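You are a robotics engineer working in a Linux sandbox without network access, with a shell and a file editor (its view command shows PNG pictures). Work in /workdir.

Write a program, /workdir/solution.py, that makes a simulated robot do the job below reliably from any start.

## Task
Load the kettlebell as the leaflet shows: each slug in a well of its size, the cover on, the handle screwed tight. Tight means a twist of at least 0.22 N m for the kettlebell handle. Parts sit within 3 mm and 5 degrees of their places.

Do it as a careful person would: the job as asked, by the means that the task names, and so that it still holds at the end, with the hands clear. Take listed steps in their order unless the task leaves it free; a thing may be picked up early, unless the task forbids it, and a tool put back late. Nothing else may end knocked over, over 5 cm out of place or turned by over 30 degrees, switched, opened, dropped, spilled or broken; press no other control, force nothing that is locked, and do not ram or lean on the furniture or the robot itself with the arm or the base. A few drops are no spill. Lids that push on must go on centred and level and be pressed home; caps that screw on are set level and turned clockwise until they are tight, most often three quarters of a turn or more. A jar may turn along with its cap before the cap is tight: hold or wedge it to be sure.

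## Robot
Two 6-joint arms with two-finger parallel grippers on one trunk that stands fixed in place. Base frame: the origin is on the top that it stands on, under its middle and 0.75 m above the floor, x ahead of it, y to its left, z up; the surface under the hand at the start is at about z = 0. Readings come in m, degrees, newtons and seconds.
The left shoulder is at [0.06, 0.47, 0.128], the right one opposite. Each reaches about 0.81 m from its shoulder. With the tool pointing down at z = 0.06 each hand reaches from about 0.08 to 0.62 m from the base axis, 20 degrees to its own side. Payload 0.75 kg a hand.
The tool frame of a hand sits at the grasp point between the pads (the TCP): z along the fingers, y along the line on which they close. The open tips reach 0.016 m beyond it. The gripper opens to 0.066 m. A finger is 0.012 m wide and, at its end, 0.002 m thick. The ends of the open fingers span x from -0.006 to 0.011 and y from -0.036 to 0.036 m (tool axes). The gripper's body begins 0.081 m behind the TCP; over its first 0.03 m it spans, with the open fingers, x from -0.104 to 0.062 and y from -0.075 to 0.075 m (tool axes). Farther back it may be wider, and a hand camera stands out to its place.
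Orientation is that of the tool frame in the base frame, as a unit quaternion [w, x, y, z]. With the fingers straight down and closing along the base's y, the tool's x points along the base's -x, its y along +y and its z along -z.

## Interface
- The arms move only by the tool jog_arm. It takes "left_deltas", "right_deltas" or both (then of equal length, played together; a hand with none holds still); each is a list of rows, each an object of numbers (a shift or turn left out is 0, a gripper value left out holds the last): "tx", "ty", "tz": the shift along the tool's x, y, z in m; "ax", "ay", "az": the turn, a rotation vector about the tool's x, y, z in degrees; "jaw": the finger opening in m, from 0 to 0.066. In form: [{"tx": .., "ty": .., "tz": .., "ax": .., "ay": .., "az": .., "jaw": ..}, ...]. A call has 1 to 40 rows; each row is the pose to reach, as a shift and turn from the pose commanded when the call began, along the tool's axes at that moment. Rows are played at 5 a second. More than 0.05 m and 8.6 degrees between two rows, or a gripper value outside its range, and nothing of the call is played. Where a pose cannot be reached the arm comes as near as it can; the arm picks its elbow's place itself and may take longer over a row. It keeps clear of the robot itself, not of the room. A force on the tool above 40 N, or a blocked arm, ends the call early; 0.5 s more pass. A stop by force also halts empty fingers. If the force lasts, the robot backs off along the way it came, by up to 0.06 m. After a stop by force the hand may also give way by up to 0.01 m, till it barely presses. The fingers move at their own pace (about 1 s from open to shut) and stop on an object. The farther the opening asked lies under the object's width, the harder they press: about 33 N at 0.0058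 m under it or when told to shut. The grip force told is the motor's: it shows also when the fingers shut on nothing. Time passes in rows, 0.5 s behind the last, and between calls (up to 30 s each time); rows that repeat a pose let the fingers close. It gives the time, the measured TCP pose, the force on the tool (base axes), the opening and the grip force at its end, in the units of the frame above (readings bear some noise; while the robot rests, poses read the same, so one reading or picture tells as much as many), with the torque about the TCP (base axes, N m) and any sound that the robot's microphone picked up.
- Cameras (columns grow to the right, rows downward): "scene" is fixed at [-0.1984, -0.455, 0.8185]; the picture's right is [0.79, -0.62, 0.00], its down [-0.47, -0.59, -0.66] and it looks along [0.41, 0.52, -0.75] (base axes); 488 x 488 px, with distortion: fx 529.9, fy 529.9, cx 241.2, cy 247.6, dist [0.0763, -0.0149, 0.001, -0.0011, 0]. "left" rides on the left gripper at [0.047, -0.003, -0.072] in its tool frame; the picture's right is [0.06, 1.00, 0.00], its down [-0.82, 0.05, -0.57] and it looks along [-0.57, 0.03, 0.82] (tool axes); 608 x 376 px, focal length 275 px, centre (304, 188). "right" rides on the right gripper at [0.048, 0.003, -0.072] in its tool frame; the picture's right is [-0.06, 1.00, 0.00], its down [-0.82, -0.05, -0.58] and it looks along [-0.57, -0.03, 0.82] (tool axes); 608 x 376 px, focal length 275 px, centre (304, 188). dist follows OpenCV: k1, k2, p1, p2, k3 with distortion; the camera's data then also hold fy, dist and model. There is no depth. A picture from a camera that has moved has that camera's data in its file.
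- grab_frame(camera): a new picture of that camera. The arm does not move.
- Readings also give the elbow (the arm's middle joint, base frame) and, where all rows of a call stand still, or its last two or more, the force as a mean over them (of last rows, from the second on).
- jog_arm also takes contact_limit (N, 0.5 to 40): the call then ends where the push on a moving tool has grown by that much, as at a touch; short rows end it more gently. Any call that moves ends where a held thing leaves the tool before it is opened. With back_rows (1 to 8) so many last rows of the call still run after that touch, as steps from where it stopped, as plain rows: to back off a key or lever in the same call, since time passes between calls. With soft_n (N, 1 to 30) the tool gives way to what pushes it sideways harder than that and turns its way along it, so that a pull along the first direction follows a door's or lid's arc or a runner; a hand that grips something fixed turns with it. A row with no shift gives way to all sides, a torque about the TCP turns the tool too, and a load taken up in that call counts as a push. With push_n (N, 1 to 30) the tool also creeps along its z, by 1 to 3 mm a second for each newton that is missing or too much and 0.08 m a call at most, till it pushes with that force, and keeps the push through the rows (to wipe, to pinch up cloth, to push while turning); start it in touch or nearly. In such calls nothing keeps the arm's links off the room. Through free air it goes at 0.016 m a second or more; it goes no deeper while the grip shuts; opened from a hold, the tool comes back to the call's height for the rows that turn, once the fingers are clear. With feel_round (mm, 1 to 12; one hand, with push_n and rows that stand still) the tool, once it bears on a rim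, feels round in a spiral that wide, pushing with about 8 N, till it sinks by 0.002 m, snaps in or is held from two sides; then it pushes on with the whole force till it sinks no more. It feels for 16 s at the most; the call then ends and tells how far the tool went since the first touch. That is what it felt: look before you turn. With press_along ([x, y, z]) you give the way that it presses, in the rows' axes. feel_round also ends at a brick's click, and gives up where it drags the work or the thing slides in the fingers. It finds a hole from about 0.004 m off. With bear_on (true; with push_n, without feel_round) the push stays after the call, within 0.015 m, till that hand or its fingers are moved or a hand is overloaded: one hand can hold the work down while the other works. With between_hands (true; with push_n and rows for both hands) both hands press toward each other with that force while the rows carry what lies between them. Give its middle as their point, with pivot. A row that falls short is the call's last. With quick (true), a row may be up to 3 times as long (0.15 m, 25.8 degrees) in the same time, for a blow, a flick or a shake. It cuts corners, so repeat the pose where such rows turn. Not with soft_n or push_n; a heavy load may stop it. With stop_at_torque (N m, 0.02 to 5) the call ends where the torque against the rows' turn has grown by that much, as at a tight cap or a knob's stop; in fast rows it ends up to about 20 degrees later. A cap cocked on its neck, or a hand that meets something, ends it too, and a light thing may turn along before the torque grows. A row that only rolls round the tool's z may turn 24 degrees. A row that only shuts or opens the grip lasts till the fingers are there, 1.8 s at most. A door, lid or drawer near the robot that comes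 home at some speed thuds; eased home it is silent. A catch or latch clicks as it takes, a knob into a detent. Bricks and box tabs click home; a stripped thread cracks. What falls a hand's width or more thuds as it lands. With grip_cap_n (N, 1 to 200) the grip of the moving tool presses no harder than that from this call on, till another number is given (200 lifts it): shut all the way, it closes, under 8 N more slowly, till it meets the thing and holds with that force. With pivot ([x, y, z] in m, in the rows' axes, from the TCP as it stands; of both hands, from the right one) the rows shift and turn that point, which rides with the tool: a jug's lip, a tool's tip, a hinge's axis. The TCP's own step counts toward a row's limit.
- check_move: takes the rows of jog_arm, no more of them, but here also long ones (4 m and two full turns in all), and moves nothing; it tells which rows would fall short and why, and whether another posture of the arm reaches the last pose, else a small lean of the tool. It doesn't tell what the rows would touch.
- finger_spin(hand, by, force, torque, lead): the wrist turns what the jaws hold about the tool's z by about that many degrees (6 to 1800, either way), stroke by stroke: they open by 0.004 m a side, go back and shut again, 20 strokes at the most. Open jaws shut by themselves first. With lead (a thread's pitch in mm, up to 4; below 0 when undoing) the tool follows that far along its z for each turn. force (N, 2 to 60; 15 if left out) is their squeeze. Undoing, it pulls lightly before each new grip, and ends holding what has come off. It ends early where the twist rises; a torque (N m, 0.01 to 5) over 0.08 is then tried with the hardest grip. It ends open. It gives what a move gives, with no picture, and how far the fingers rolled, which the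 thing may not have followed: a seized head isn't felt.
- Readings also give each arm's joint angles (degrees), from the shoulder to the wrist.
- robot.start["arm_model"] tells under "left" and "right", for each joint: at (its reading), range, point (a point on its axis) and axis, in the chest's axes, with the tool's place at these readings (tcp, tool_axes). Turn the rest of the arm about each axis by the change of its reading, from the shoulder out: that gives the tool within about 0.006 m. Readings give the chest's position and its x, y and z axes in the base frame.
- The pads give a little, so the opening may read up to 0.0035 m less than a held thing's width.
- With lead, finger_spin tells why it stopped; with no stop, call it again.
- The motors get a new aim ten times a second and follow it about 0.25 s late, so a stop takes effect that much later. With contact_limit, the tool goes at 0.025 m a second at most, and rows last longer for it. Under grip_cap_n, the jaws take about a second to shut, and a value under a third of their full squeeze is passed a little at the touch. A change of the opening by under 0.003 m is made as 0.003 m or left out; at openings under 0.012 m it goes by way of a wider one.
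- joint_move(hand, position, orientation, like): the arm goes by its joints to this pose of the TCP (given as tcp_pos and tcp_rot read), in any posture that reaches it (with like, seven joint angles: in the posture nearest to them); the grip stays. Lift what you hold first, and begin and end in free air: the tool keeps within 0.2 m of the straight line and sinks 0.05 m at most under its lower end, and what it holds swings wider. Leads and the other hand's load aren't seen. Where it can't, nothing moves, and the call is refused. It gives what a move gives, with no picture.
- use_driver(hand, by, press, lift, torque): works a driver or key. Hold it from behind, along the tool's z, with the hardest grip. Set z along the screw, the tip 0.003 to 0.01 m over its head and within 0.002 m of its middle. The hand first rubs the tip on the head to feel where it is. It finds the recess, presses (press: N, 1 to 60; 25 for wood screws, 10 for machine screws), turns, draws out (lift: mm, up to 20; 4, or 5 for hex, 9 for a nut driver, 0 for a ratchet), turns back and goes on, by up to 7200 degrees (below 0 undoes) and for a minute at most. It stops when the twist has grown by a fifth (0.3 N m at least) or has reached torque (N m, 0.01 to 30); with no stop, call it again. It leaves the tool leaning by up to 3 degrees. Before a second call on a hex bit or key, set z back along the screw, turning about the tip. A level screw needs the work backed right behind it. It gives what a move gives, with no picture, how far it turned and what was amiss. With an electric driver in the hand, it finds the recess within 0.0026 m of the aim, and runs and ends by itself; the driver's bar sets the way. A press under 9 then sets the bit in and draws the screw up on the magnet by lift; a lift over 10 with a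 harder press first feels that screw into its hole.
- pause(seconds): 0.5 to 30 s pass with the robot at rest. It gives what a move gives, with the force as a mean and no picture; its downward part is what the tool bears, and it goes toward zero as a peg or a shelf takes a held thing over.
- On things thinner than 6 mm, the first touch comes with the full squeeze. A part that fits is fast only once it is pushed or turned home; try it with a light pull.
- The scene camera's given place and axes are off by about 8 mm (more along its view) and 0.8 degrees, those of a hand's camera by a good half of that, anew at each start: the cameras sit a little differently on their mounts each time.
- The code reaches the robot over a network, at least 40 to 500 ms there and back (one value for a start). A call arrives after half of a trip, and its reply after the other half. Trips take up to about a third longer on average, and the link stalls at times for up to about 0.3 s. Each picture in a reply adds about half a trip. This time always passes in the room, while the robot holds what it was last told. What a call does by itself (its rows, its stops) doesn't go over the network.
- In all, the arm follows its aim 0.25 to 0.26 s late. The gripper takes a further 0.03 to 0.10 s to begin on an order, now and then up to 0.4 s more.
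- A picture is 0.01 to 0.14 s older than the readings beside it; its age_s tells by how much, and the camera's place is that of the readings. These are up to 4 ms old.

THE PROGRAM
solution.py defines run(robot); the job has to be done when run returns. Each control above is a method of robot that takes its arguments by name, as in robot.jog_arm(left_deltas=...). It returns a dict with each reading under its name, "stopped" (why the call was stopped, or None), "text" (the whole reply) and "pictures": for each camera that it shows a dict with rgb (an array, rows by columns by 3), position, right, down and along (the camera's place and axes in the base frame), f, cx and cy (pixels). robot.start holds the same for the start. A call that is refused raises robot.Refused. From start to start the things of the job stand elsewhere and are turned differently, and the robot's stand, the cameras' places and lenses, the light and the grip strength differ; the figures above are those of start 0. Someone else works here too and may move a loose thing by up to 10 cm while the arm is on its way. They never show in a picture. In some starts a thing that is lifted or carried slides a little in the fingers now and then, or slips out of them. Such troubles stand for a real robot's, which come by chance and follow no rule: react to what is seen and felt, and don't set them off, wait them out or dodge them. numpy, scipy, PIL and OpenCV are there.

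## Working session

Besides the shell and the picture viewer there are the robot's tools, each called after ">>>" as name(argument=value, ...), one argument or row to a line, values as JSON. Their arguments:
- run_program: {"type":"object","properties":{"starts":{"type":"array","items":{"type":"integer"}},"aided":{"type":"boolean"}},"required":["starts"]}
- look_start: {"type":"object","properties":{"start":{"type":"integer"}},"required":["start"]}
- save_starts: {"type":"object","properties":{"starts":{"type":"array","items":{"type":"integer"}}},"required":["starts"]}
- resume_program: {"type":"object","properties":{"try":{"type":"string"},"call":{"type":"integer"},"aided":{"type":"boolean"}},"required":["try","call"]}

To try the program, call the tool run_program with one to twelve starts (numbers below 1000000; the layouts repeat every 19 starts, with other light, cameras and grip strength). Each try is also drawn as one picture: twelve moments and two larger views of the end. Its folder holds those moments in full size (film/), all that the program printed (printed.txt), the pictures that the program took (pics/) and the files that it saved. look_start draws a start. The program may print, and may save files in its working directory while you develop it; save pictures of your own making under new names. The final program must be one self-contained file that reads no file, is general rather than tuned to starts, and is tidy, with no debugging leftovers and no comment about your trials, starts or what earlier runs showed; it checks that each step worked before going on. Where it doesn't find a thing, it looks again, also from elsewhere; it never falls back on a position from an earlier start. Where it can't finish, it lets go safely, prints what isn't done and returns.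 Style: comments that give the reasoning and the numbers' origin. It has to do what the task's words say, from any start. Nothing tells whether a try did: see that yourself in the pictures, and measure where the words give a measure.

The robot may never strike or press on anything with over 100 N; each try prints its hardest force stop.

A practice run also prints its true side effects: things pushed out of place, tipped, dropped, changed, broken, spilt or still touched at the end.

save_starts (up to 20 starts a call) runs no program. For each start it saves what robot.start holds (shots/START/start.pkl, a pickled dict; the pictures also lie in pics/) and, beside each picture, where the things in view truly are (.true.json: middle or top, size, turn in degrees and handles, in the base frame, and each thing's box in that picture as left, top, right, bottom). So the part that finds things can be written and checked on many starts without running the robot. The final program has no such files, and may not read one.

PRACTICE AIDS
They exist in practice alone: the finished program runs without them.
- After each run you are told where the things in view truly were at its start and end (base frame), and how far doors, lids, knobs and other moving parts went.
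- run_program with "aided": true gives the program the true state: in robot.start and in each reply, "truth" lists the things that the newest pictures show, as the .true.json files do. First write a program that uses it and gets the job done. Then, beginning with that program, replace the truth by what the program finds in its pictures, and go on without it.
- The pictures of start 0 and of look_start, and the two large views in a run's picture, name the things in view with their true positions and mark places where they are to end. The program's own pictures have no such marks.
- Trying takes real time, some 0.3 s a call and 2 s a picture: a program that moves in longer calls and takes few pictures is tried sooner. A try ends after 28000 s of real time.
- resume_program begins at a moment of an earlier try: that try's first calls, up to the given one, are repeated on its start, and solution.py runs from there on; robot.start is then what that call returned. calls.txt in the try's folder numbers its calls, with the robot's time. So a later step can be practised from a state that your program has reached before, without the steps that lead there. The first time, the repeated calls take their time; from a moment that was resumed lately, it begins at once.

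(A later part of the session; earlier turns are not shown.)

View /workdir/v/a.png

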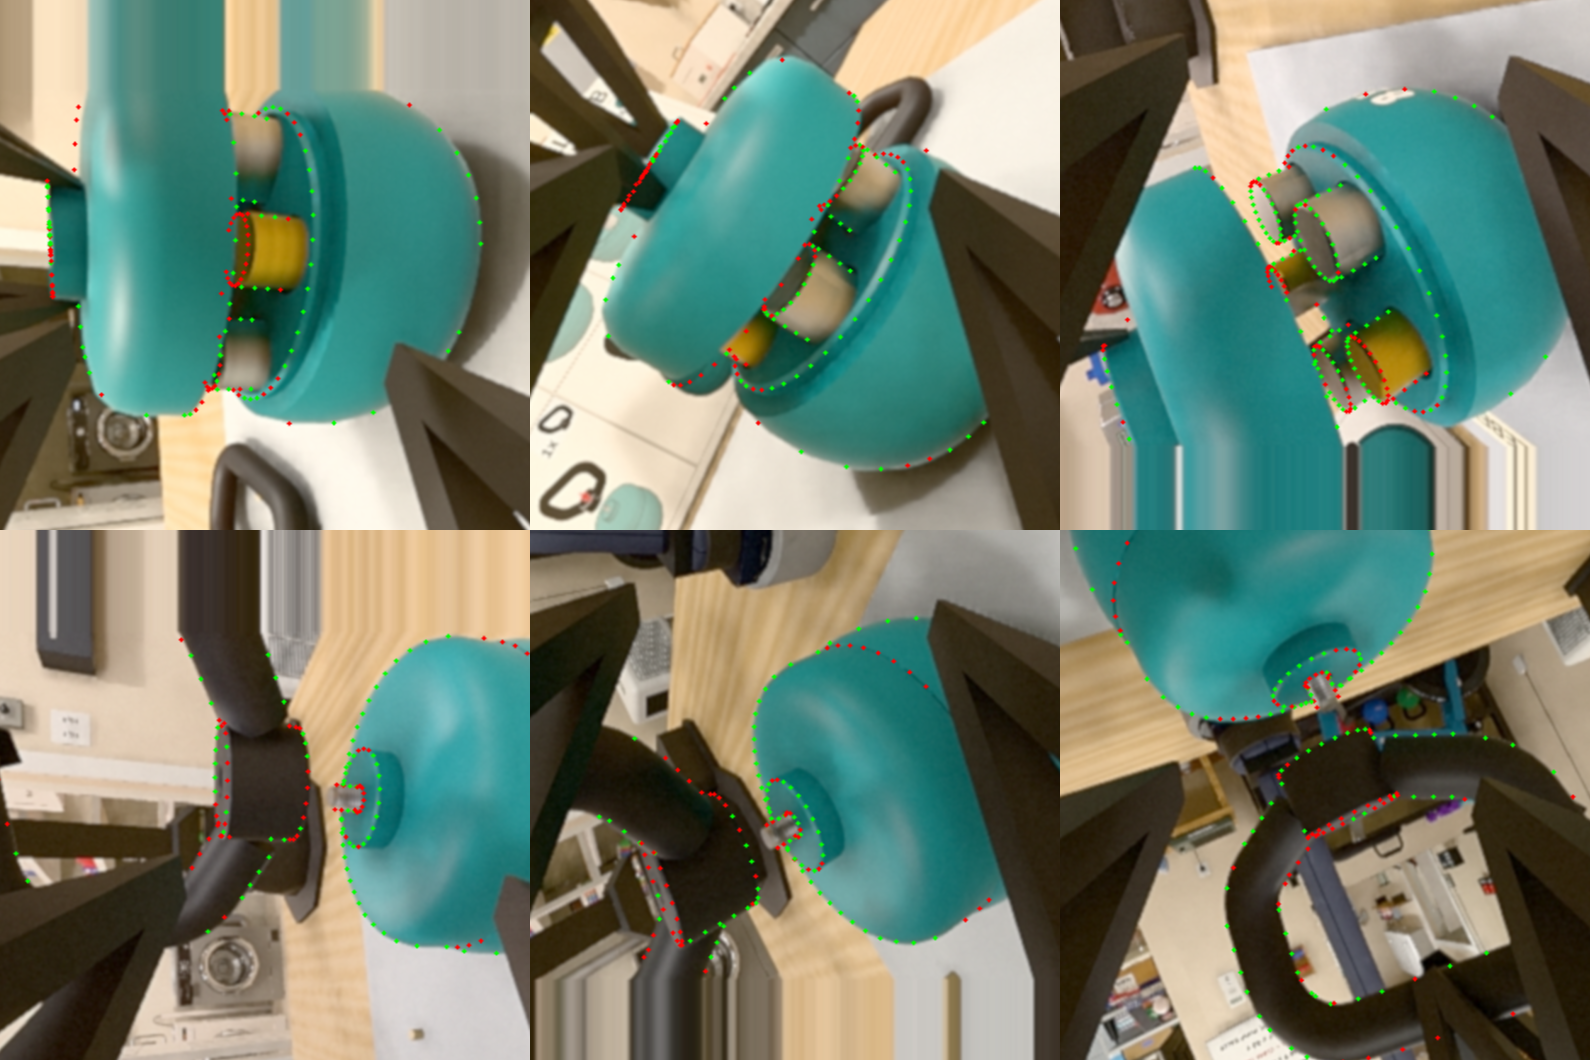

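```bash
cd /workdir && wc -l src/*.py dev/*.py && cat src/10_geometry.py src/20_things.py
```

```text
   191 src/10_geometry.py
   333 src/20_things.py
    92 src/30_arm_model.py
   185 src/40_vision.py
   125 src/50_search.py
   208 src/55_parts.py
   187 src/60_arm.py
   221 src/70_bench.py
   138 src/80_job.py
    14 dev/a1.py
    13 dev/a2.py
     8 dev/a3.py
    11 dev/base.py
     6 dev/collect.py
    31 dev/dry.py
    48 dev/fing.py
    35 dev/fit0.py
   102 dev/fit1.py
    49 dev/fit2.py
    13 dev/fit3.py
    47 dev/hooks.py
    37 dev/kin.py
    73 dev/off.py
    45 dev/shape.py
  1727 dev/sol.py
    27 dev/survey_opt.py
     9 dev/t1.py
    16 dev/t2.py
    75 dev/t3.py
    14 dev/t4.py
    18 dev/t5.py
    21 dev/t6.py
     6 dev/t7.py
    17 dev/t8.py
     6 dev/tile.py
    42 dev/x1.py
    15 dev/x2.py
    31 dev/x3.py
    37 dev/x4.py
    26 dev/x5.py
    25 dev/x6.py
  4324 total
import collections
import copy
import itertools

import cv2
import numpy as np
from scipy.ndimage import gaussian_filter, map_coordinates, minimum_filter
from scipy.spatial.distance import cdist
from scipy.spatial.transform import Rotation

MM = 0.001
DEG = np.pi / 180
X, Y, Z = np.eye(3)


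class Trouble(Exception):
    """A step did not work; the text says what was seen or felt."""


# ---------------------------------------------------------------- geometry

def norm(v):
    return np.linalg.norm(v, axis=-1)


def unit(v):
    return v / (norm(v)[..., None] + 1e-12)


def scaled(amounts, vector):
    """One multiple of the vector for each of the amounts."""
    return np.multiply.outer(amounts, vector)


def combinations(*choices):
    """Flat arrays that together run through every combination of the choices."""
    return [values.ravel() for values in np.meshgrid(*choices, indexing="ij")]


def circle(count):
    return np.arange(count) * 2 * np.pi / count


def turn(vector):
    """Rotation matrices of rotation vectors (radians)."""
    return Rotation.from_rotvec(np.array(vector).reshape(-1, 3)).as_matrix().reshape(np.shape(vector) + (3,))


def turn_vector(matrix):
    return Rotation.from_matrix(np.array(matrix).reshape(-1, 3, 3)).as_rotvec().reshape(matrix.shape[:-1])


def heading(angle):
    """Level unit vectors at these angles from x."""
    return np.stack([np.cos(angle), np.sin(angle), np.zeros_like(angle)], -1)


def frame(z, x):
    """Axes with the given z, and x as near to the given one as can be."""
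    y = unit(np.cross(z, x))
    z = np.broadcast_to(unit(z), y.shape)
    return np.stack([np.cross(y, z), y, z], -1)


def swing(a, b):
    """The shortest rotation that takes direction a to direction b."""
    axis = np.cross(a, b)
    return turn(unit(axis) * np.arctan2(norm(axis), (a * b).sum(-1))[..., None])


class Pose:
    """Axes R and origin p, or an array of them. `a @ b` chains poses, `a @ points` maps points out."""

    def __init__(self, R=np.eye(3), p=np.zeros(3)):
        self.R, self.p = np.asarray(R, float), np.asarray(p, float)
        if self.R.shape[:-1] != self.p.shape:
            shape = np.broadcast_shapes(self.R.shape[:-1], self.p.shape)
            self.R, self.p = np.broadcast_to(self.R, shape + (3,)), np.broadcast_to(self.p, shape)

    def __getitem__(self, index):
        return Pose(self.R[index], self.p[index])

    def __len__(self):
        return len(self.p)

    def __matmul__(self, other):
        if isinstance(other, Pose):
            return Pose(self.R @ other.R, self @ other.p)
        if self.p.ndim == 1:
            return other @ self.R.T + self.p
        return np.einsum("...ij,...j->...i", self.R, other) + self.p

    @property
    def axis(self):
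        return self.R[..., 2]

    @property
    def tilt(self):
        return np.arccos(np.clip(self.R[..., 2, 2], -1, 1))

    def inverse(self):
        back = Pose(np.swapaxes(self.R, -1, -2))
        return Pose(back.R, back @ -self.p)

    def local(self, points):
        return (points - self.p) @ self.R

    def shifted(self, shift):
        return Pose(self.R, self.p + shift)

    def backed(self, distance):
        return self @ Pose(p=scaled(distance, -Z))

    def stepped(self, step):
        """Turned by step[:3] and shifted by step[3:], both in its own axes."""
        return self @ Pose(turn(step[..., :3]), step[..., 3:])

    def step_to(self, other):
        change = self.inverse() @ other
        return np.concatenate([turn_vector(change.R), change.p], -1)


def level(place, yaw=0.0):
    return Pose(turn(scaled(yaw, Z)), place)


def slack(turns, shifts):
    """Standard deviations of a pose, from degrees and millimetres."""
    return np.r_[np.ones(3) * turns * DEG, np.ones(3) * shifts * MM] + 1e-7


def cylinder_distance(points, radius, bottom, top):
    side = np.hypot(points[..., 0], points[..., 1]) - radius
    end = np.maximum(bottom - points[..., 2], points[..., 2] - top)
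    return np.hypot(np.maximum(side, 0), np.maximum(end, 0)) + np.minimum(np.maximum(side, end), 0)


def box_distance(points, low, high):
    beyond = np.maximum(np.asarray(low) - points, points - np.asarray(high))
    return norm(np.maximum(beyond, 0)) + np.minimum(beyond.max(-1), 0)


def path_distance(points, path):
    """Distance to a line drawn through the points of `path`."""
    run = np.diff(path, axis=0)
    offset = points[..., None, :] - path[:-1]
    share = np.clip((offset * run).sum(-1) / (run * run).sum(-1), 0, 1)
    return norm(offset - share[..., None] * run).min(-1)


def lathe_distance(points, profile):
    """Distance (never too large) to a convex turned shape; profile: (r, z), bottom up."""
    normal = unit(np.diff(profile, axis=0)[:, ::-1] * [1, -1])
    flat = np.stack([np.hypot(points[..., 0], points[..., 1]), points[..., 2]], -1)
    sides = (flat @ normal.T - (normal * profile[:-1]).sum(1)).max(-1)
    return np.maximum(sides, np.maximum(profile[0, 1] - flat[..., 1], flat[..., 1] - profile[-1, 1]))


# An outline is a list of pieces (points, normals). Each normal is that of the
# plane through the eye that grazes the shape at the point; it points outward.

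def crease(start, end, outward, eye, count):
    points = np.linspace(start, end, count)
    normals = unit(np.cross(np.subtract(end, start), points - eye))
    return points, normals * np.sign(normals @ outward)[:, None]


def rim(centre, radius, eye, count):
    radial = heading(circle(count))
    points = np.asarray(centre) + radius * radial
    normals = unit(np.cross(np.cross(Z, radial), points - eye))
    return points, normals * np.sign((normals * radial).sum(1))[:, None]


def flanks(radius, bottom, top, eye, count):
    """The two side lines of a cylinder round z."""
    spread = np.arccos(radius / max(norm(eye[:2]), radius))
    normals = np.repeat(heading(np.arctan2(eye[1], eye[0]) + np.array([-spread, spread])), count, 0)
    return radius * normals + np.tile(np.linspace(bottom, top, count), 2)[:, None] * Z, normals


def lathe_outline(profile, eye, count):
    """Where a rounded turned shape passes from facing the eye to facing away."""
    radial = heading(circle(count))[:, None]
    normal = unit(np.gradient(profile, axis=0)[:, ::-1] * [1, -1])
    points = profile[:, :1] * radial + profile[:, 1:] * Z
    normals = normal[:, :1] * radial + normal[:, 1:] * Z
    facing = (normals * (eye - points)).sum(-1)
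    i, j = np.nonzero(facing[:, :-1] * facing[:, 1:] < 0)
    share = (facing[i, j] / (facing[i, j] - facing[i, j + 1]))[:, None]
    return tuple(a[i, j] + share * (a[i, j + 1] - a[i, j]) for a in (points, normals))


# ---------------------------------------------------------------- the things
# Sizes were measured from calibrated pictures of the parts.

BOARD_TOP = 12 * MM
LOOSE_TOP = 95 * MM  # loose things, wherever they get to, stay under this height

# How the colour changes across an edge, from a thing outward (weights on R, G, B).
ANY = np.zeros(3)
BRIGHTER = unit(np.array([1.0, 1.0, 1.0]))
TO_TEAL = unit(np.array([0.0, 1.0, 1.0]))
FROM_TEAL = unit(np.array([2.0, -1.0, -1.0]))
FROM_BRASS = unit(np.array([-0.35, -0.1, 1.0]))
TO_WOOD = unit(np.array([0.6, -0.1, -1.0]))


def grips_at(point, spin, lean, roll=0.0, depth=8 * MM):
    """Tool poses that hold this point of a thing `depth` behind the fingertips.

    From straight above, the hand leans about its closing line (camera side
    down), rolls about the line across that, and spins about the thing's z.
    """
    axes = turn(scaled(spin, Z)) @ turn(scaled(roll, X)) @ turn(scaled(np.pi - lean, Y))
    return Pose(axes, point) @ Pose(p=[-2 * MM, 0, depth - 16 * MM])  # the tips' middle is at x = 2 mm


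class Thing:
    """A rigid shape: `shape` gives distances to it, `edges` its outline."""
    name = ""
    round = False
    foot = 0.0  # how far its origin is over what it stands on
    spans = (12, 9, 7, 5, 4, 3, 2)  # pixels within which its edges are sought, round by round
    TWIST = 0.0  # how far it is turned on its seat before the hand lets go
    reach = 9.0  # no part lies farther than this from its origin

    def __init__(self, pose=None):
        self.pose = pose

    def distance(self, points, exact=0.0):
        """Distance to its surface; beyond `exact` only a lower bound, which is quicker."""
        local = self.pose.local(points)
        distance = norm(local) - self.reach
        near = distance < exact
        distance[near] = self.shape(local[near])
        return distance

    def play(self, turns, shifts):
        """How far a fit may move it (degrees, mm); a round thing's spin can't be seen."""
        return slack(turns * np.array([1, 1, not self.round]), shifts)

    def alike(self):
        return Pose()[None]

    @property
    def girth(self):
        """How far a part reaches out from its upright axis."""
        return (norm(self.balls[:, :2]) + self.balls[:, 3]).max()

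    def outline(self, view):
        """Points, normals and colour changes of its edges, in its own frame."""
        pieces = self.edges(self.pose.local(view.camera.p), view)
        return (np.vstack([piece[0] for piece, _ in pieces]),
                np.vstack([piece[1] for piece, _ in pieces]),
                np.vstack([np.tile(tone, (len(piece[0]), 1)) for piece, tone in pieces]))


class Level(Thing):
    """Everything under a height, such as the table."""

    def __init__(self, height):
        super().__init__(Pose(p=height * Z))

    def shape(self, points):
        return points[..., 2]


class Balls(Thing):
    """An arm as the other one meets or sees it."""

    def __init__(self, middles, radii):
        super().__init__(Pose(p=middles.mean(0)))
        self.middles, self.radii = middles - self.pose.p, radii
        self.reach = (norm(self.middles) + radii).max()

    def shape(self, points):
        return (cdist(points, self.middles) - self.radii).min(-1)


class Trunk(Thing):
    """The robot's fixed parts: a round foot with a pole that leans back, and the arms' bases."""
    POLE = np.array([[0, 0, 0.05], [-0.15, 0, 0.7]])
    BASE = np.array([0.06, 0.47, 0])

    def shape(self, points):
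        return np.minimum.reduce([cylinder_distance(points, 0.048, 0, 0.07), path_distance(points, self.POLE) - 0.035]
                                 + [cylinder_distance(points - self.BASE * [1, side, 1], 0.115, 0, 0.07) for side in (1, -1)])


class Fingers(Thing):
    """Both fingers in the tool frame; seen only to find the camera's true mount."""
    # Straight silhouette edges of the +y finger, y counted from its pad:
    # the outer back, the tip, and the inner lower edge, each with its outward way.
    LINES = [(np.array([8.6, 3.1, 13.2]), np.array([17.0, 21.4, -27.7]), X, 20),
             (np.array([6.3, 0.0, 16.0]), np.array([-0.3, 0.0, 16.0]), -Y, 6),
             (np.array([-2.8, 0.3, 12.7]), np.array([-24.3, 6.3, -46.7]), -Y, 24)]
    # Corners of one finger, its rounded root included; they bound what it hides.
    HULLS = [np.array([[8.0, 2, 16], [8, 0, 16], [-2, 0, 16], [-28, 7, -56], [-28, 36, -56],
                       [19, 25, -36], [19, 5, -36]]),
             np.array([[x, y, z] for y in (5, 34) for x, z in ((18, -32), (25, -40), (28, -52), (10, -60))])]

    def shape(self, points):
        return np.ones(points.shape[:-1])

    def edges(self, eye, view):
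        return [(crease(*((point * MM + view.opening / 2 * Y) * side for point in (start, end)),
                        outward * side, eye, count), BRIGHTER)
                for side in np.array([[1, 1, 1], [1, -1, 1]])
                for start, end, outward, count in self.LINES]


class Board(Thing):
    """Origin: the middle of its top face; x across it, toward the leaflet."""
    name = "board"
    HALF = np.array([130, 260]) * MM
    PEG = np.array([70, -165, 0]) * MM  # the handle's rest

    def shape(self, points):
        return np.minimum(box_distance(points, [*-self.HALF, -BOARD_TOP], [*self.HALF, 0]),
                          cylinder_distance(points - self.PEG, 5 * MM, 0, 10 * MM))

    def inset(self, points):
        """How far inside its edge the points lie, seen from above."""
        return (self.HALF - np.abs(self.pose.local(points)[..., :2])).min(-1)

    def ground(self, points):
        """The height of the board or the table under the points."""
        return BOARD_TOP * (self.inset(points) > 0)

    def edges(self, eye, view):
        pieces = []
        for out, along, count in ((X, Y, 40), (-X, Y, 40), (Y, X, 20), (-Y, X, 20)):
            middle, half = out * np.r_[self.HALF, 0], 0.97 * along * np.r_[self.HALF, 0]
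            # Where the eye sees the board's side, the wood begins at that side's foot.
            if (eye - middle) @ out > 0:
                middle = middle - BOARD_TOP * Z
            pieces.append((crease(middle - half, middle + half, out, eye, count), TO_WOOD))
        return pieces


class Leaflet(Thing):
    """An A3 sheet on a prop. Origin: the middle of its foot; x: the way that it leans."""
    name = "leaflet"
    HALF_WIDTH = 210 * MM
    TOP = np.array([135, 0, 265]) * MM
    FACING = unit(np.cross(TOP, Y))

    def __init__(self, pose, half_width=HALF_WIDTH):
        super().__init__(pose)
        self.half = half_width * Y

    def shape(self, points):
        return np.maximum(points @ self.FACING, box_distance(points, -self.half, self.TOP + self.half + 0.3 * X))

    def edges(self, eye, view):
        return [(crease(-self.half, self.half, -X, eye, 40), TO_WOOD)] + [
            (crease(side, side + self.TOP, side, eye, 20), TO_WOOD) for side in (self.half, -self.half)]


class Body(Thing):
    """Origin: the middle of its top face."""
    name = "body"
    reach = 0.1
    HEIGHT = 85.5 * MM  # of the top face over the table
    LIP = 55.7 * MM
    STUD_RADIUS, STUD_TOP = 4.8 * MM, 52.5 * MM
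    DEPTH = 49.5 * MM  # of the wells
    SHOULDER = -5 * MM  # where the cover's rim comes to rest
    WELLS = 38 * MM * heading((18 + 72 * np.arange(5)) * DEG)
    WELL_RADII = np.array([12, 14.5, 12, 14.5, 14.5]) * MM
    PROFILE = np.array([[49.8, -73.5], [56.8, -66], [62.1, -57], [66.2, -44], [67.6, -30], [67.1, -22],
                        [66.1, -14], [63.9, -5]]) * MM

    def __init__(self, pose=None):
        super().__init__(pose)
        self.filled = []  # the seats that are taken

    def open_wells(self):
        return [(well, radius) for well, radius in zip(self.WELLS, self.WELL_RADII)
                if not any(norm(seat[:2] - well[:2]) < radius for seat in self.filled)]

    def shape(self, points):
        return np.minimum.reduce([lathe_distance(points, self.PROFILE),
                                  cylinder_distance(points, self.LIP, -0.02, 0),
                                  cylinder_distance(points, self.STUD_RADIUS, 0, self.STUD_TOP)])

    def edges(self, eye, view):
        wells = [(rim(well, radius, eye, 24), TO_TEAL) for well, radius in self.open_wells()]
        return wells + [(rim(-0.35 * MM * Z, self.LIP, eye, 48), ANY), (lathe_outline(self.PROFILE, eye, 48), FROM_TEAL),
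                        (flanks(self.STUD_RADIUS, 0.03, self.STUD_TOP - 0.002, eye, 8), ANY)]


class Slug(Thing):
    """Origin: its middle; z along it."""
    round = True
    reach = 0.04
    spans = (5, 4, 3, 2)
    HALF = 34 * MM
    foot = HALF
    BEVEL = 0.7 * MM
    ENTRY = CLEAR = Body.DEPTH
    RADII = {"steel": 13.9 * MM, "brass": 11.4 * MM}

    def __init__(self, metal, pose=None):
        super().__init__(pose)
        self.metal, self.name, self.radius = metal, metal + " slug", self.RADII[metal]
        self.width = 2 * self.radius
        self.balls = np.array([[0, 0, z, self.radius] for z in np.linspace(-1, 1, 5) * (self.HALF - self.radius)])

    def shape(self, points):
        return cylinder_distance(points, self.radius, -self.HALF, self.HALF)

    def edges(self, eye, view):
        ends = [rim(end * (self.HALF - self.BEVEL / 2) * Z, self.radius - self.BEVEL / 3, eye, 24)
                for end in (-1, 1)]
        sides = flanks(self.radius, 0.003 - self.HALF, self.HALF - 0.003, eye, 14)
        return [(piece, FROM_BRASS if self.metal == "brass" else ANY) for piece in ends + [sides]]

    def alike(self):
        """Turns that leave it as it is, but for a spin: a slug may be put on either end."""
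        return Pose(turn(scaled([0, np.pi] if self.pose.tilt > 70 * DEG else [0], X)))

    def fitting_grips(self):
        """By its top, which stays out of the well; leaning so that the camera sees its side."""
        spin, lean = combinations(circle(24), np.array([0, 10, 20, 30, 40]) * DEG)
        return grips_at((self.HALF - 9 * MM) * Z, spin, lean), np.abs(lean - 15 * DEG)

    def moving_grips(self):
        """Near its middle, where its weight can't turn it."""
        spin, lean = combinations(circle(24), np.arange(-70, 91, 10) * DEG)
        return grips_at(3 * MM * Z, spin, lean, depth=6 * MM), 0.3 * np.abs(lean)


class Cover(Thing):
    """Origin: the middle of its lower rim."""
    name = "cover"
    round = True
    reach = 0.07
    balls = np.c_[46 * heading(circle(12)) + 18 * Z, np.full(12, 18)] * MM
    BOSS_RADIUS, BOSS_FOOT, TOP, BORE = 19.5 * MM, 36.5 * MM, 45.3 * MM, 5.3 * MM
    width = 2 * BOSS_RADIUS
    ENTRY, CLEAR = 28 * MM, Body.STUD_TOP - Body.SHOULDER
    PROFILE = np.array([[63.7, 0], [63.5, 6], [63.1, 14], [61.5, 22], [57.2, 28.7], [49.5, 33],
                        [40, 35.2], [20, 36.5]]) * MM

    def shape(self, points):
        return np.minimum(lathe_distance(points, self.PROFILE),
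                          cylinder_distance(points, self.BOSS_RADIUS, 0, self.TOP))

    def edges(self, eye, view):
        foot = rim(0 * Z, self.PROFILE[0, 0], eye, 48)
        return [(lathe_outline(self.PROFILE, eye, 48), FROM_TEAL), (foot, FROM_TEAL),
                (rim(self.TOP * Z, self.BORE, eye, 12), TO_TEAL),
                (rim(self.TOP * Z, self.BOSS_RADIUS, eye, 24), ANY)]

    def fitting_grips(self):
        """By the boss, the only part that fits between the fingers; the tips reach its foot."""
        spin, lean = combinations(circle(24), np.array([-8, 0, 8, 16, 24]) * DEG)
        return grips_at((self.BOSS_FOOT + 4 * MM) * Z, spin, lean, depth=4 * MM), 3 * np.abs(lean)

    moving_grips = fitting_grips


class Handle(Thing):
    """Origin: the middle of the hub's underside; z toward the bar, x along the bar."""
    name = "handle"
    reach = 0.15
    TUBE, HUB_RADIUS, HUB_TOP, BORE = 11.55 * MM, 20.4 * MM, 27 * MM, 5.3 * MM
    BAR = 108 * MM  # height of the bar's middle line
    # The tube's middle line (x, z), from the hub round to the middle of the bar.
    HALF_LOOP = np.array([[19.7, 15.3], [33, 22.3], [45.1, 28.3], [59.1, 41.6], [63, 62.8], [65.5, 80],
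                          [62, 94], [52, 104.8], [30, 108.3], [0, 108]]) * MM
    LOOP = np.insert(np.vstack([HALF_LOOP, (HALF_LOOP * [-1, 1])[-2::-1]]), 1, 0, axis=1)
    width = 2 * TUBE
    ENTRY = CLEAR = Cover.CLEAR - Cover.TOP
    TWIST = 45 * DEG
    balls = np.c_[LOOP, np.full(len(LOOP), TUBE)]

    def shape(self, points):
        return np.minimum(path_distance(points, self.LOOP) - self.TUBE,
                          cylinder_distance(points, self.HUB_RADIUS, 0, self.HUB_TOP))

    def edges(self, eye, view):
        loop = self.LOOP
        middles = np.vstack([loop[:-1] + share * np.diff(loop, axis=0) for share in (0.25, 0.75)])
        along = np.tile(unit(np.diff(loop, axis=0)), (2, 1))
        toward = eye - middles
        toward -= along * (toward * along).sum(1)[:, None]
        sine = self.TUBE / np.maximum(norm(toward), self.TUBE)[:, None]
        aside = np.cross(along, unit(toward)) * np.sqrt(1 - sine ** 2)
        normals = np.vstack([sine * unit(toward) + aside, sine * unit(toward) - aside])
        pieces = [(np.tile(middles, (2, 1)) + self.TUBE * normals, normals),
                  flanks(self.HUB_RADIUS, 0.003, self.HUB_TOP - 0.003, eye, 5),
                  rim(0 * Z, self.HUB_RADIUS, eye, 24), rim(self.HUB_TOP * Z, self.HUB_RADIUS, eye, 24)]
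        return [(piece, BRIGHTER) for piece in pieces]

    def fitting_grips(self):
        """By the middle of the bar, over the hub."""
        spin, lean, roll = combinations([0, np.pi], np.arange(-24, 25, 6) * DEG, np.arange(-30, 31, 6) * DEG)
        return grips_at(self.BAR * Z, spin, lean, roll, depth=14 * MM), 2 * np.hypot(lean, roll)

    def moving_grips(self):
        """By the middle of the bar, from the side."""
        spin, lean, side, roll = combinations([0, np.pi], np.arange(-30, 31, 10) * DEG, [1, -1],
                                              np.arange(55, 101, 5) * DEG)
        return grips_at(self.BAR * Z, spin, lean, side * roll), np.abs(lean) + roll


class Assembly(Thing):
    """The body together with the parts that are on it (part -> pose on the body)."""
    name = "whole"  # dev
    reach = 0.2

    def __init__(self, body, fitted):
        super().__init__(body.pose)
        self.parts = {body: Pose(), **fitted}

    def shape(self, points):
        return np.min([part.shape(place.local(points)) for part, place in self.parts.items()], axis=0)

    def edges(self, eye, view):
        return [((place @ points, normals @ place.R.T), tone) for part, place in self.parts.items()
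                for (points, normals), tone in part.edges(place.local(eye), view)]
```

```bash
cd /workdir && cat src/60_arm.py src/70_bench.py
```

```text
# ---------------------------------------------------------------- moving an arm

class Arm:
    """One arm: its readings, the room that it takes, and its moves.

    `q` are the angles as read. Plans are made for the true tool pose, in the
    angles of a faultless arm (`angles`), and turned into readings when played.
    """

    WIDE = 66 * MM
    PARKED = np.array([5, -10, 85, 0, 100, 0]) * DEG  # ahead of its own shoulder, beside the work
    ROW = np.array([5.5 * DEG, 25 * MM])  # a row's turn and shift; the rest of the limit is for `lead`
    FRICTION = np.array([0.1, 0.8, 0.4, 0.2, 0.2, 0.2]) * DEG  # about how far a moving joint trails
    MARGIN = 25 * MM  # kept from everything in long moves, where the soft arm strays by 15 mm
    # Balls (x, y, z, radius) that cover the +y finger, y counted from its pad, and the
    # rest of the hand: rail, camera, the bracket opposite it, and the wrist.
    FINGER = np.array([[0, 1, 13, 3], [5, 1, 13, 3], [-2, 3, 4, 5], [6, 3, 4, 5], [-4, 7, -8, 7],
                       [7, 7, -8, 7], [-7, 11, -22, 10], [8, 11, -22, 10], [-11, 20, -45, 18],
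                       [11, 20, -45, 18]]) * MM
    HAND = np.array([[x, y, -77, 26] for x in (-18, 18) for y in (-45, -15, 15, 45)]
                    + [[50, 0, -80, 23], [-83, 0, -118, 38], [-45, 0, -130, 34],
                       [0, 0, -120, 45], [0, 0, -160, 48], [0, 0, -200, 55]]) * MM

    def __init__(self, robot, side):
        self.robot, self.side = robot, side
        self.links = Linkage(robot.start["arm_model"][side], np.array(robot.start["chest position"]))
        self.note(robot.start)
        self.given_mount = self.mount = self.read.inverse() @ camera_pose(robot.start["pictures"][side])
        self.lead = np.zeros(6)  # how far the command is ahead of each joint
        self.load = self.grip = None  # what it holds, and that thing's pose in the tool frame

    def note(self, reply):
        def reading(name):
            return np.array(reply[f"{self.side}_{name}"], float)

        self.reply = reply
        self.read = Pose(Rotation.from_quat(np.roll(reading("tcp_rot"), -1)).as_matrix(), reading("tcp_pos"))
        self.q = self.links.angles(self.read)
        self.opening = float(reading("opening"))
        self.force, self.torque = reading("ft_force"), reading("wrist_torque")

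    @property
    def tool(self):
        return self.links.true_pose(self.q)

    @property
    def angles(self):
        return self.links.angles(self.tool)

    def picture(self):
        view = View(self, self.robot.grab_frame(camera=self.side)["pictures"][self.side], self.opening)
        view.mask_fingers()
        return view

    # ---- room

    def balls(self, angles, opening, load=None, grip=None):
        """Middles (..., n, 3) and radii (n) of the balls that cover hand, forearm and load."""
        finger = self.FINGER + [0, opening / 2, 0, 0]
        riding = np.vstack([finger, finger * [1, -1, 1, 1], self.HAND])
        if load:
            riding = np.vstack([riding, np.c_[grip @ load.balls[:, :3], load.balls[:, 3]]])
        R, elbow, wrist, tcp = self.links.frames(angles)
        middles = [riding[:, :3] @ np.swapaxes(R, -1, -2) + tcp[..., None, :], np.linspace(wrist, elbow, 6, axis=-2)]
        return np.concatenate(middles, -2), np.r_[riding[:, 3], np.full(6, 55 * MM)]

    def as_obstacle(self):
        return Balls(*self.balls(self.angles, self.opening, self.load, self.grip))

    def gaps(self, angles, obstacles, opening, load=None, grip=None, bulk=0.0):
        """The gap to each obstacle (last axis) at these angles; `bulk` pads all but the fingers."""
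        middles, radii = self.balls(angles, opening, load, grip)
        radii[2 * len(self.FINGER):] += bulk
        return np.stack([(thing.distance(middles, exact=0.09) - radii).min(-1) for thing in obstacles], -1)

    def route(self, goal, obstacles):
        """Angles along a free way to the goal's: the direct one, bowed up and inward as needed."""
        links, start = self.links, self.angles
        time = np.linspace(0, 1, 61)
        share = (1 - np.cos(np.pi * np.clip(1.2 * time - 0.1, 0, 1))) / 2
        bow = np.sin(np.pi / 2 * np.minimum(1, 4 * np.minimum(time, 1 - time)))[:, None]
        direct = start + scaled(share, goal - start)
        poses = links.forward(direct)
        # A load is kept from swinging out, since its weight would turn it between the pads.
        up = Pose(poses.R) @ (scaled(1 - share, poses.R[0, 2]) + scaled(share, poses.R[-1, 2]))
        steady = Pose(swing(up, Z) @ poses.R, poses.p)
        rise, pull = (a[:, None, None] for a in combinations([0, 0.03, 0.06, 0.1, 0.15], [0, 0.04, 0.1, 0.2]))
        bows = bow * (rise * Z + pull * unit((links.shoulder - poses.p) * [1, 1, 0]))
        # Ways on which the wrist's joints just run across never meet its singular pose.
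        plain = links.angles(poses.shifted(bows))
        plain[..., 3:] = direct[:, 3:]
        ways = np.clip(np.concatenate([links.angles(steady.shifted(bows)), plain]),
                       np.minimum.reduce([links.LOW, start, goal]), np.maximum.reduce([links.HIGH, start, goal]))
        gaps = self.gaps(ways, [*obstacles, Level(LOOSE_TOP - self.MARGIN)], self.opening, self.load, self.grip)
        # Near its ends a way may be as tight as they are.
        tcp = links.forward(ways).p
        wanted = np.minimum(self.MARGIN, np.minimum(*(gaps[:, [end]] + 0.3 * norm(tcp - tcp[:, [end]])[..., None]
                                                      for end in (0, -1))))
        steps = np.abs(np.diff(ways, axis=1))
        cost = steps.sum((1, 2)) + 200 * np.maximum(wanted - gaps, 0).max(1).sum(-1)
        cost[len(plain):] += 2 if self.load else 0
        blocked = (gaps < np.minimum(wanted - 3 * MM, 8 * MM))[..., :-1].any((1, 2))
        cost[blocked | (steps.max((1, 2)) > 20 * DEG)] = np.inf
        if np.isinf(cost.min()):
            raise Trouble(f"the {self.side} arm has no free way")
        return ways[cost.argmin()]

    # ---- moves

    def play(self, readings, jaw=None, **options):
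        """Drive through these readings, a row each; returns why the robot stopped early, or None."""
        for first in range(0, len(readings), 40):
            origin, last, commands = self.links.forward(self.q + self.lead), self.q, []
            if first:
                origin, last = self.command, readings[first - 1]
            for q in readings[first:first + 40]:
                # A joint that reverses first has to be led through its friction, else the
                # joints set off at different times and the tool swerves.
                self.lead = np.clip(self.lead + 2 * (q - last), -self.FRICTION, self.FRICTION)
                commands.append(q + self.lead)
                last = q
            poses = self.links.forward(np.array(commands))
            steps = origin.step_to(poses) / [DEG, DEG, DEG, 1, 1, 1]
            rows = [dict(zip(("ax", "ay", "az", "tx", "ty", "tz"), step)) for step in steps.tolist()]
            if jaw is not None:
                rows[0]["jaw"] = float(min(jaw, self.WIDE))
            far = np.abs(last - self.q) > 4 * DEG
            self.note(self.robot.jog_arm(**{f"{self.side}_deltas": rows}, **options))
            self.command = poses[-1]
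            if self.reply["stopped"]:
                self.lead = np.zeros(6)
                break
            # What a short move leaves over is held by friction; after a long one it is sag.
            self.lead = np.where(far, self.lead, np.clip(commands[-1] - self.q, -self.FRICTION, self.FRICTION))
        if self.load:
            self.load.pose = self.tool @ self.grip
        return self.reply["stopped"]

    def follow(self, poses, pace=1.0, **options):
        """Take the tool along a dense line of true poses that begins where it is."""
        steps = poses[:-1].step_to(poses[1:])
        length = np.r_[0, np.cumsum((norm(steps.reshape(-1, 2, 3)) / self.ROW).max(-1) / pace + 1e-6)]
        marks = np.linspace(0, length[-1], int(length[-1]) + 2)[1:]
        readings = self.links.angles_for(poses)
        if np.abs(np.diff(readings, axis=0)).max() > 45 * DEG:
            raise Trouble(f"the {self.side} wrist would have to flip")
        return self.play(np.column_stack([np.interp(marks, length, joint) for joint in readings.T]), **options)

    def line(self, goal, pace=1.0, **options):
        return self.follow(self.tool.stepped(np.linspace(0, self.tool.step_to(goal), 12)), pace, **options)

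    def stay(self, rows=1, **options):
        return self.play(np.tile(self.q, (rows, 1)), **options)

    def roll(self, angle, step=23 * DEG, **options):
        """Turn the last joint alone, clockwise as seen from the wrist."""
        angles = np.linspace(0, angle, int(abs(angle) / step) + 2)[1:]
        return self.play(self.q + scaled(angles * self.links.sense, np.eye(6)[5]), **options)

    def travel(self, goal, obstacles):
        stop = self.follow(self.links.forward(self.route(goal, obstacles)), 0.7 if self.load else 1.0)
        if stop:
            raise Trouble(f"the {self.side} arm was stopped on its way: {stop}")

    def open(self, opening=WIDE):
        if abs(self.opening - opening) > 3 * MM:
            self.stay(jaw=opening)

    def creep(self, goal, way, across, tries=6):
        """Close in on the goal along `way`, until the TCP is there and this near to that line.

        It never backs up: reversing the shoulder through its friction is the least exact move.
        """
        for _ in range(tries):
            miss = goal.p - self.tool.p
            ahead = miss @ way
            log("   creep", miss / MM, norm(goal.step_to(self.tool)[:3]) / DEG, self.force)  # dev
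            if ahead < 1.5 * MM and norm(miss - ahead * way) < across:
                break
            self.line(goal.shifted(-min(ahead / 4, ahead) * way), 0.3)

    def holding_at(self, place):
        """The tool pose that brings the load upright to this place by the least turn."""
        pose = self.load.pose
        return Pose(swing(pose.axis, Z) @ pose.R, place) @ self.grip.inverse()


# ---------------------------------------------------------------- looking, picking and putting

Transfer = collections.namedtuple("Transfer", "cost part arm alike grip opening goal yaw")


class Bench:
    """Both arms and what is known to be on the table."""

    # Joint angles from which a hand's camera covers its half and the middle. They keep
    # 45 mm off anything that may stand there, and vary the wrist enough to calibrate it.
    SURVEY = np.array([[15, -20, 105, 0, 90, -90], [45, 0, 85, 0, 105, -150], [85, 25, 55, -35, 90, -95],
                       [25, -5, 100, 15, 90, -75], [15, -35, 120, 40, 110, 0], [55, -30, 130, 40, 55, 25],
                       [75, -5, 100, 15, 50, 85], [45, 15, 70, 30, 75, 150]]) * DEG
    BACK = 65 * MM  # an empty hand comes and goes this far along its fingers
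    LIFT = 50 * MM
    PLAY = 14 * MM  # how far the fingers open to let go

    def __init__(self, robot):
        self.arms = [Arm(robot, side) for side in ("left", "right")]
        # Until the table has been seen, keep out of wherever parts or the leaflet could be.
        self.fixtures = [Level(0.14), Trunk(Pose()), Leaflet(Pose(p=0.36 * X), half_width=0.5)]
        self.body = self.board = None
        self.loose = []
        self.fitted = {}  # part -> its pose on the body

    def solids(self, *without):
        things = [*self.fixtures, *self.loose, *self.fitted] + ([self.body] if self.body else [])
        return [thing for thing in things if thing not in without]

    def other(self, arm):
        return self.arms[arm is self.arms[0]]

    def travel(self, arm, angles):
        arm.travel(angles, self.solids(arm.load) + [self.other(arm).as_obstacle()])

    def park(self, *arms):
        for arm in sorted(arms or self.arms, key=lambda arm: arm.q[0]):
            if np.abs(arm.angles - Arm.PARKED).max() > 5 * DEG:
                self.travel(arm, Arm.PARKED)

    # ---- looking

    def survey(self, wanted):
        """Look over the whole table; find the body and the wanted parts (name -> count)."""
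        views = []
        for arm in self.arms:
            self.park(self.other(arm))
            arm.open()
            for angles in self.SURVEY:
                self.travel(arm, angles)
                views.append(arm.picture())
        if self.body is None:
            for arm in self.arms:
                find_mount(arm, [view for view in views if view.arm is arm])
            self.body, self.board, _ = calibrate(views)
            for arm in self.arms:
                arm.grey = board_colour(self.board, [view for view in views if view.arm is arm])
        fixtures = [Level(0), Trunk(Pose()), self.board]
        finder = Finder(views, self.board, [*fixtures, self.body, *self.fitted])
        self.fixtures = [*fixtures, finder.leaflet(), *finder.cloth()]
        self.loose = ((finder.cover() if wanted["cover"] else []) + (finder.handle() if wanted["handle"] else [])
                      + finder.slugs("brass", wanted["brass slug"]) + finder.slugs("steel", wanted["steel slug"]))
        log("survey", [(t.name[:3], t.pose.p, round(t.pose.tilt / DEG), t.merit) for t in self.loose])  # dev

    def look(self, arm, points, elevation, earlier=()):
        """A picture of the points from about this elevation, and from another side than the earlier ones."""
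        obstacles = self.solids() + [self.other(arm).as_obstacle()]
        middle = points.mean(0)
        azimuth, pitch, distance, roll, row = combinations(
            circle(24), elevation + np.array([0, 10, 20, 35]) * DEG, [0.2, 0.24, 0.29], circle(12), [-0.3, 0.05, 0.35])
        sight = -(np.cos(pitch)[:, None] * heading(azimuth) + scaled(np.sin(pitch), Z))
        # The open fingers leave the picture's middle column free.
        gaze = unit(scaled(row, Y) + Z) @ arm.mount.R.T
        eyes = middle - distance[:, None] * sight
        poses = Pose(frame(sight, Z + 0.01 * X) @ turn(scaled(roll, Z)), eyes) @ Pose(frame(gaze, Y), arm.mount.p).inverse()
        angles = arm.links.angles(poses)
        cost = 3 * (pitch - elevation) + 6 * distance + 0.1 * np.abs(angles - arm.angles).sum(1)
        for view in earlier:
            cost += 2 * (heading(azimuth) @ unit((view.camera.p - middle) * [1, 1, 0])) ** 2
        usable = np.flatnonzero(arm.links.room(angles) > 3 * DEG)
        usable = usable[np.argsort(cost[usable])[:1500]]
        usable = usable[arm.gaps(angles[usable], obstacles, Arm.WIDE).min(-1) > Arm.MARGIN + 5 * MM][:60]
        if not len(usable):
            raise Trouble(f"the {arm.side} camera can't get a view")
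        cost = cost[usable] + [4 * (1 - in_sight(eyes[i], points, obstacles).mean()) for i in usable]
        i = usable[cost.argmin()]; log("look", arm.side, "az", azimuth[i] / DEG, "el", pitch[i] / DEG, distance[i], row[i], angles[i] / DEG)  # dev
        self.travel(arm, angles[usable[cost.argmin()]])
        arm.open()
        return arm.picture()

    def screens(self, *without):
        """All that can hide something from a camera, the hand that holds a load included."""
        return self.solids(*without) + [Balls(*arm.balls(arm.angles, arm.opening)) for arm in self.arms if arm not in without]

    def refit(self, thing, views, turns, shifts, spans=(6, 4, 3, 2)):
        """Fit one thing to new pictures; returns whether it is there."""
        solids = self.screens(thing, *(view.arm for view in views))
        share, points = agreement(fit({thing: thing.play(turns, shifts)}, views, spans, solids=solids))
        log("refit", thing.name, share, points, thing.pose.p / MM, thing.pose.tilt / DEG)  # dev
        show(views, [thing], solids)  # dev
        return share > 0.4 and points > 8

    def follow_body(self, views, turns=2, spans=(8, 6, 4, 2, 2)):
        """Fit the body, with all that is on it, to new pictures; the board's edges steady them."""
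        whole = Assembly(self.body, self.fitted)
        solids = self.screens(self.body, *self.fitted, *(view.arm for view in views))
        found = fit({whole: slack([0, 0, turns], [2, 2, 0])}, views, spans, fixed=[self.board], solids=solids,
                    wobble=slack(0.2, 1))
        share, points = agreement(found, whole)
        log("body", share, points, self.body.pose.step_to(whole.pose)[2] / DEG, (whole.pose.p - self.body.pose.p)[:2] / MM, [v.wobble / U for v in views])  # dev
        show(views, [whole], solids)  # dev
        if share < 0.4:
            raise Trouble("the body is not where it was")
        self.place_body(whole.pose)

    def place_body(self, pose):
        self.body.pose = pose
        for part, place in self.fitted.items():
            part.pose = pose @ place

    # ---- planning

    def plan(self, part, grips, costs, goals, goal_costs, hover, twist=0.0):
        """The cheapest hand, grip, goal and turn about the upright for taking the part to a goal."""
        obstacles = self.solids(part)
        yaws = circle(24)
        best, least = None, np.inf
        for arm, alike in itertools.product(self.arms, part.alike()):
            openings = np.minimum(part.width + np.array([30, 18, 9]) * MM, Arm.WIDE)
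            picks = part.pose @ alike @ grips
            by_opening = [self.awkwardness(arm, picks, self.LIFT, opening, obstacles) + 0.3 * k ** 2
                          for k, opening in enumerate(openings)]
            pick_costs = costs + np.min(by_opening, axis=0)
            for g in np.argsort(pick_costs):
                if pick_costs[g] + goal_costs.min() >= least - 0.1:
                    break
                puts = goals[:, None] @ level(0 * Z, yaws) @ grips[g]
                way = np.abs(arm.links.angles(puts) - arm.links.angles(picks[g])).sum(-1)
                total = pick_costs[g] + goal_costs[:, None] + 0.1 * way
                hopeful = total < least
                total[hopeful] += self.awkwardness(arm, puts[hopeful], hover, part.width + self.PLAY, obstacles, twist)
                if total.min() < least:
                    least = total.min()
                    goal, yaw = np.unravel_index(total.argmin(), total.shape)
                    opening = openings[np.argmin(by_opening, axis=0)[g]]
                    best = Transfer(least, part, arm, alike, grips[g], opening, goal, yaws[yaw])
        if best: log("plan", part.name, part.pose.p, least, best.arm.side, "lean", 180 - best.grip.tilt / DEG, best[5:], best.arm.links.angles(part.pose @ best.alike @ best.grip) / DEG)  # dev
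        return best

    def awkwardness(self, arm, tools, rise, opening, obstacles, twist=0.0):
        """A cost for each tool pose, from how near it, its approach and its lift come to limits and things."""
        turned = Pose(turn(-twist * Z) @ tools.R, tools.p)
        stations = [tools, turned.backed(0.02), turned.backed(self.BACK), tools.shifted(rise / 2 * Z), tools.shifted(rise * Z)]
        angles = np.stack([arm.links.angles(station) for station in stations], -2)
        room = arm.links.room(angles).min(-1)
        usable = (room > 0) & (np.ptp(angles, axis=-2).max(-1) < 60 * DEG + twist)
        cost = np.full(room.shape, np.inf)
        if usable.any():
            gaps = arm.gaps(angles[usable], obstacles, opening, bulk=6 * MM).min(-2)
            tight = (np.maximum(1 - gaps / (8 * MM), 0) ** 2).sum(-1)
            cost[usable] = np.where(gaps.min(-1) > 0, 1.5 * tight + np.maximum(1 - room[usable] / (15 * DEG), 0) ** 2, np.inf)
        return cost

    def free_spots(self, part):
        """Poses at which the part can stand by itself, and a cost for how crowded each is."""
        x, y = combinations(np.arange(-0.2, 0.11, 0.025), np.arange(-0.35, 0.36, 0.025))
        places = self.board.pose @ np.c_[x, y, 0 * x]
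        places[:, 2] = self.board.ground(places)
        others = [thing for thing in self.solids(part, self.board) if not isinstance(thing, Level)]
        room = np.min([thing.distance(places + 0.03 * Z, exact=0.2) for thing in others], axis=0) - part.girth
        flat = (np.abs(self.board.inset(places)) > 0.029) & (norm(places - self.board.pose @ Board.PEG) > 0.04)
        costs = 20 * np.maximum(0.08 - room, 0) + 2 * norm(places - part.pose.p) + (places[:, 2] == 0)
        best = [i for i in np.argsort(costs) if flat[i] and room[i] > 0.03 and places[i, 0] > 0.08][:60]
        return Pose(p=places[best] + part.foot * Z), costs[best]

    # ---- picking and putting

    def pick(self, transfer):
        arm, part = transfer.arm, transfer.part
        part.pose = part.pose @ transfer.alike
        self.park(self.other(arm))
        self.travel(arm, arm.links.angles((part.pose @ transfer.grip).backed(self.BACK)))
        arm.open()
        # It may have been moved while the arm was on its way.
        if not self.refit(part, [arm.picture()], 1, 1):
            raise Trouble(f"the {part.name} is not where it was")
        target = part.pose @ transfer.grip
        arm.open(transfer.opening)
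        arm.creep(target, target.axis, 1.5 * MM)
        arm.stay(jaw=0)
        log("shut", arm.opening / MM, arm.reply[arm.side + "_gripper_force"], target.step_to(arm.tool) / U)  # dev
        if abs(arm.opening - part.width) > 6 * MM:
            raise Trouble(f"the fingers missed the {part.name}")
        arm.load, arm.grip, arm.source = part, arm.tool.inverse() @ part.pose, target
        arm.line(target.shifted(self.LIFT * Z), 0.25)
        log("lifted", arm.opening / MM, arm.force, arm.reply["stopped"])  # dev
        self.measure(arm, [arm.picture()])

    def measure(self, arm, views):
        """See how the load really lies in the hand."""
        if arm.opening < arm.load.width - 8 * MM:
            raise Trouble(f"the {arm.load.name} slipped out of the fingers")
        if not self.refit(arm.load, views, 4, 3, (14, 10, 6, 4, 3, 2)):
            raise Trouble(f"the {arm.load.name} has shifted in the fingers")
        log("  grip change", (arm.tool.inverse() @ arm.load.pose).p / MM - arm.grip.p / MM, turn_vector(swing(arm.grip.axis, arm.load.pose.axis @ arm.tool.R)) / DEG)  # dev
        arm.grip = arm.tool.inverse() @ arm.load.pose

    def put_down(self, arm, tool):
        """Lower the load to where it rests with the tool at this pose, and let go."""
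        arm.creep(tool.shifted(4 * MM * Z), -Z, 3 * MM)
        arm.line(tool.shifted(-5 * MM * Z), 0.15)
        log("put", (arm.tool.p - tool.p) / MM, arm.load.pose.tilt / DEG, arm.force)  # dev
        self.release(arm)

    def release(self, arm):
        arm.stay(2, jaw=arm.opening + self.PLAY)
        arm.load = None
        arm.line(arm.tool.backed(self.BACK), 0.3)
        arm.open()
```

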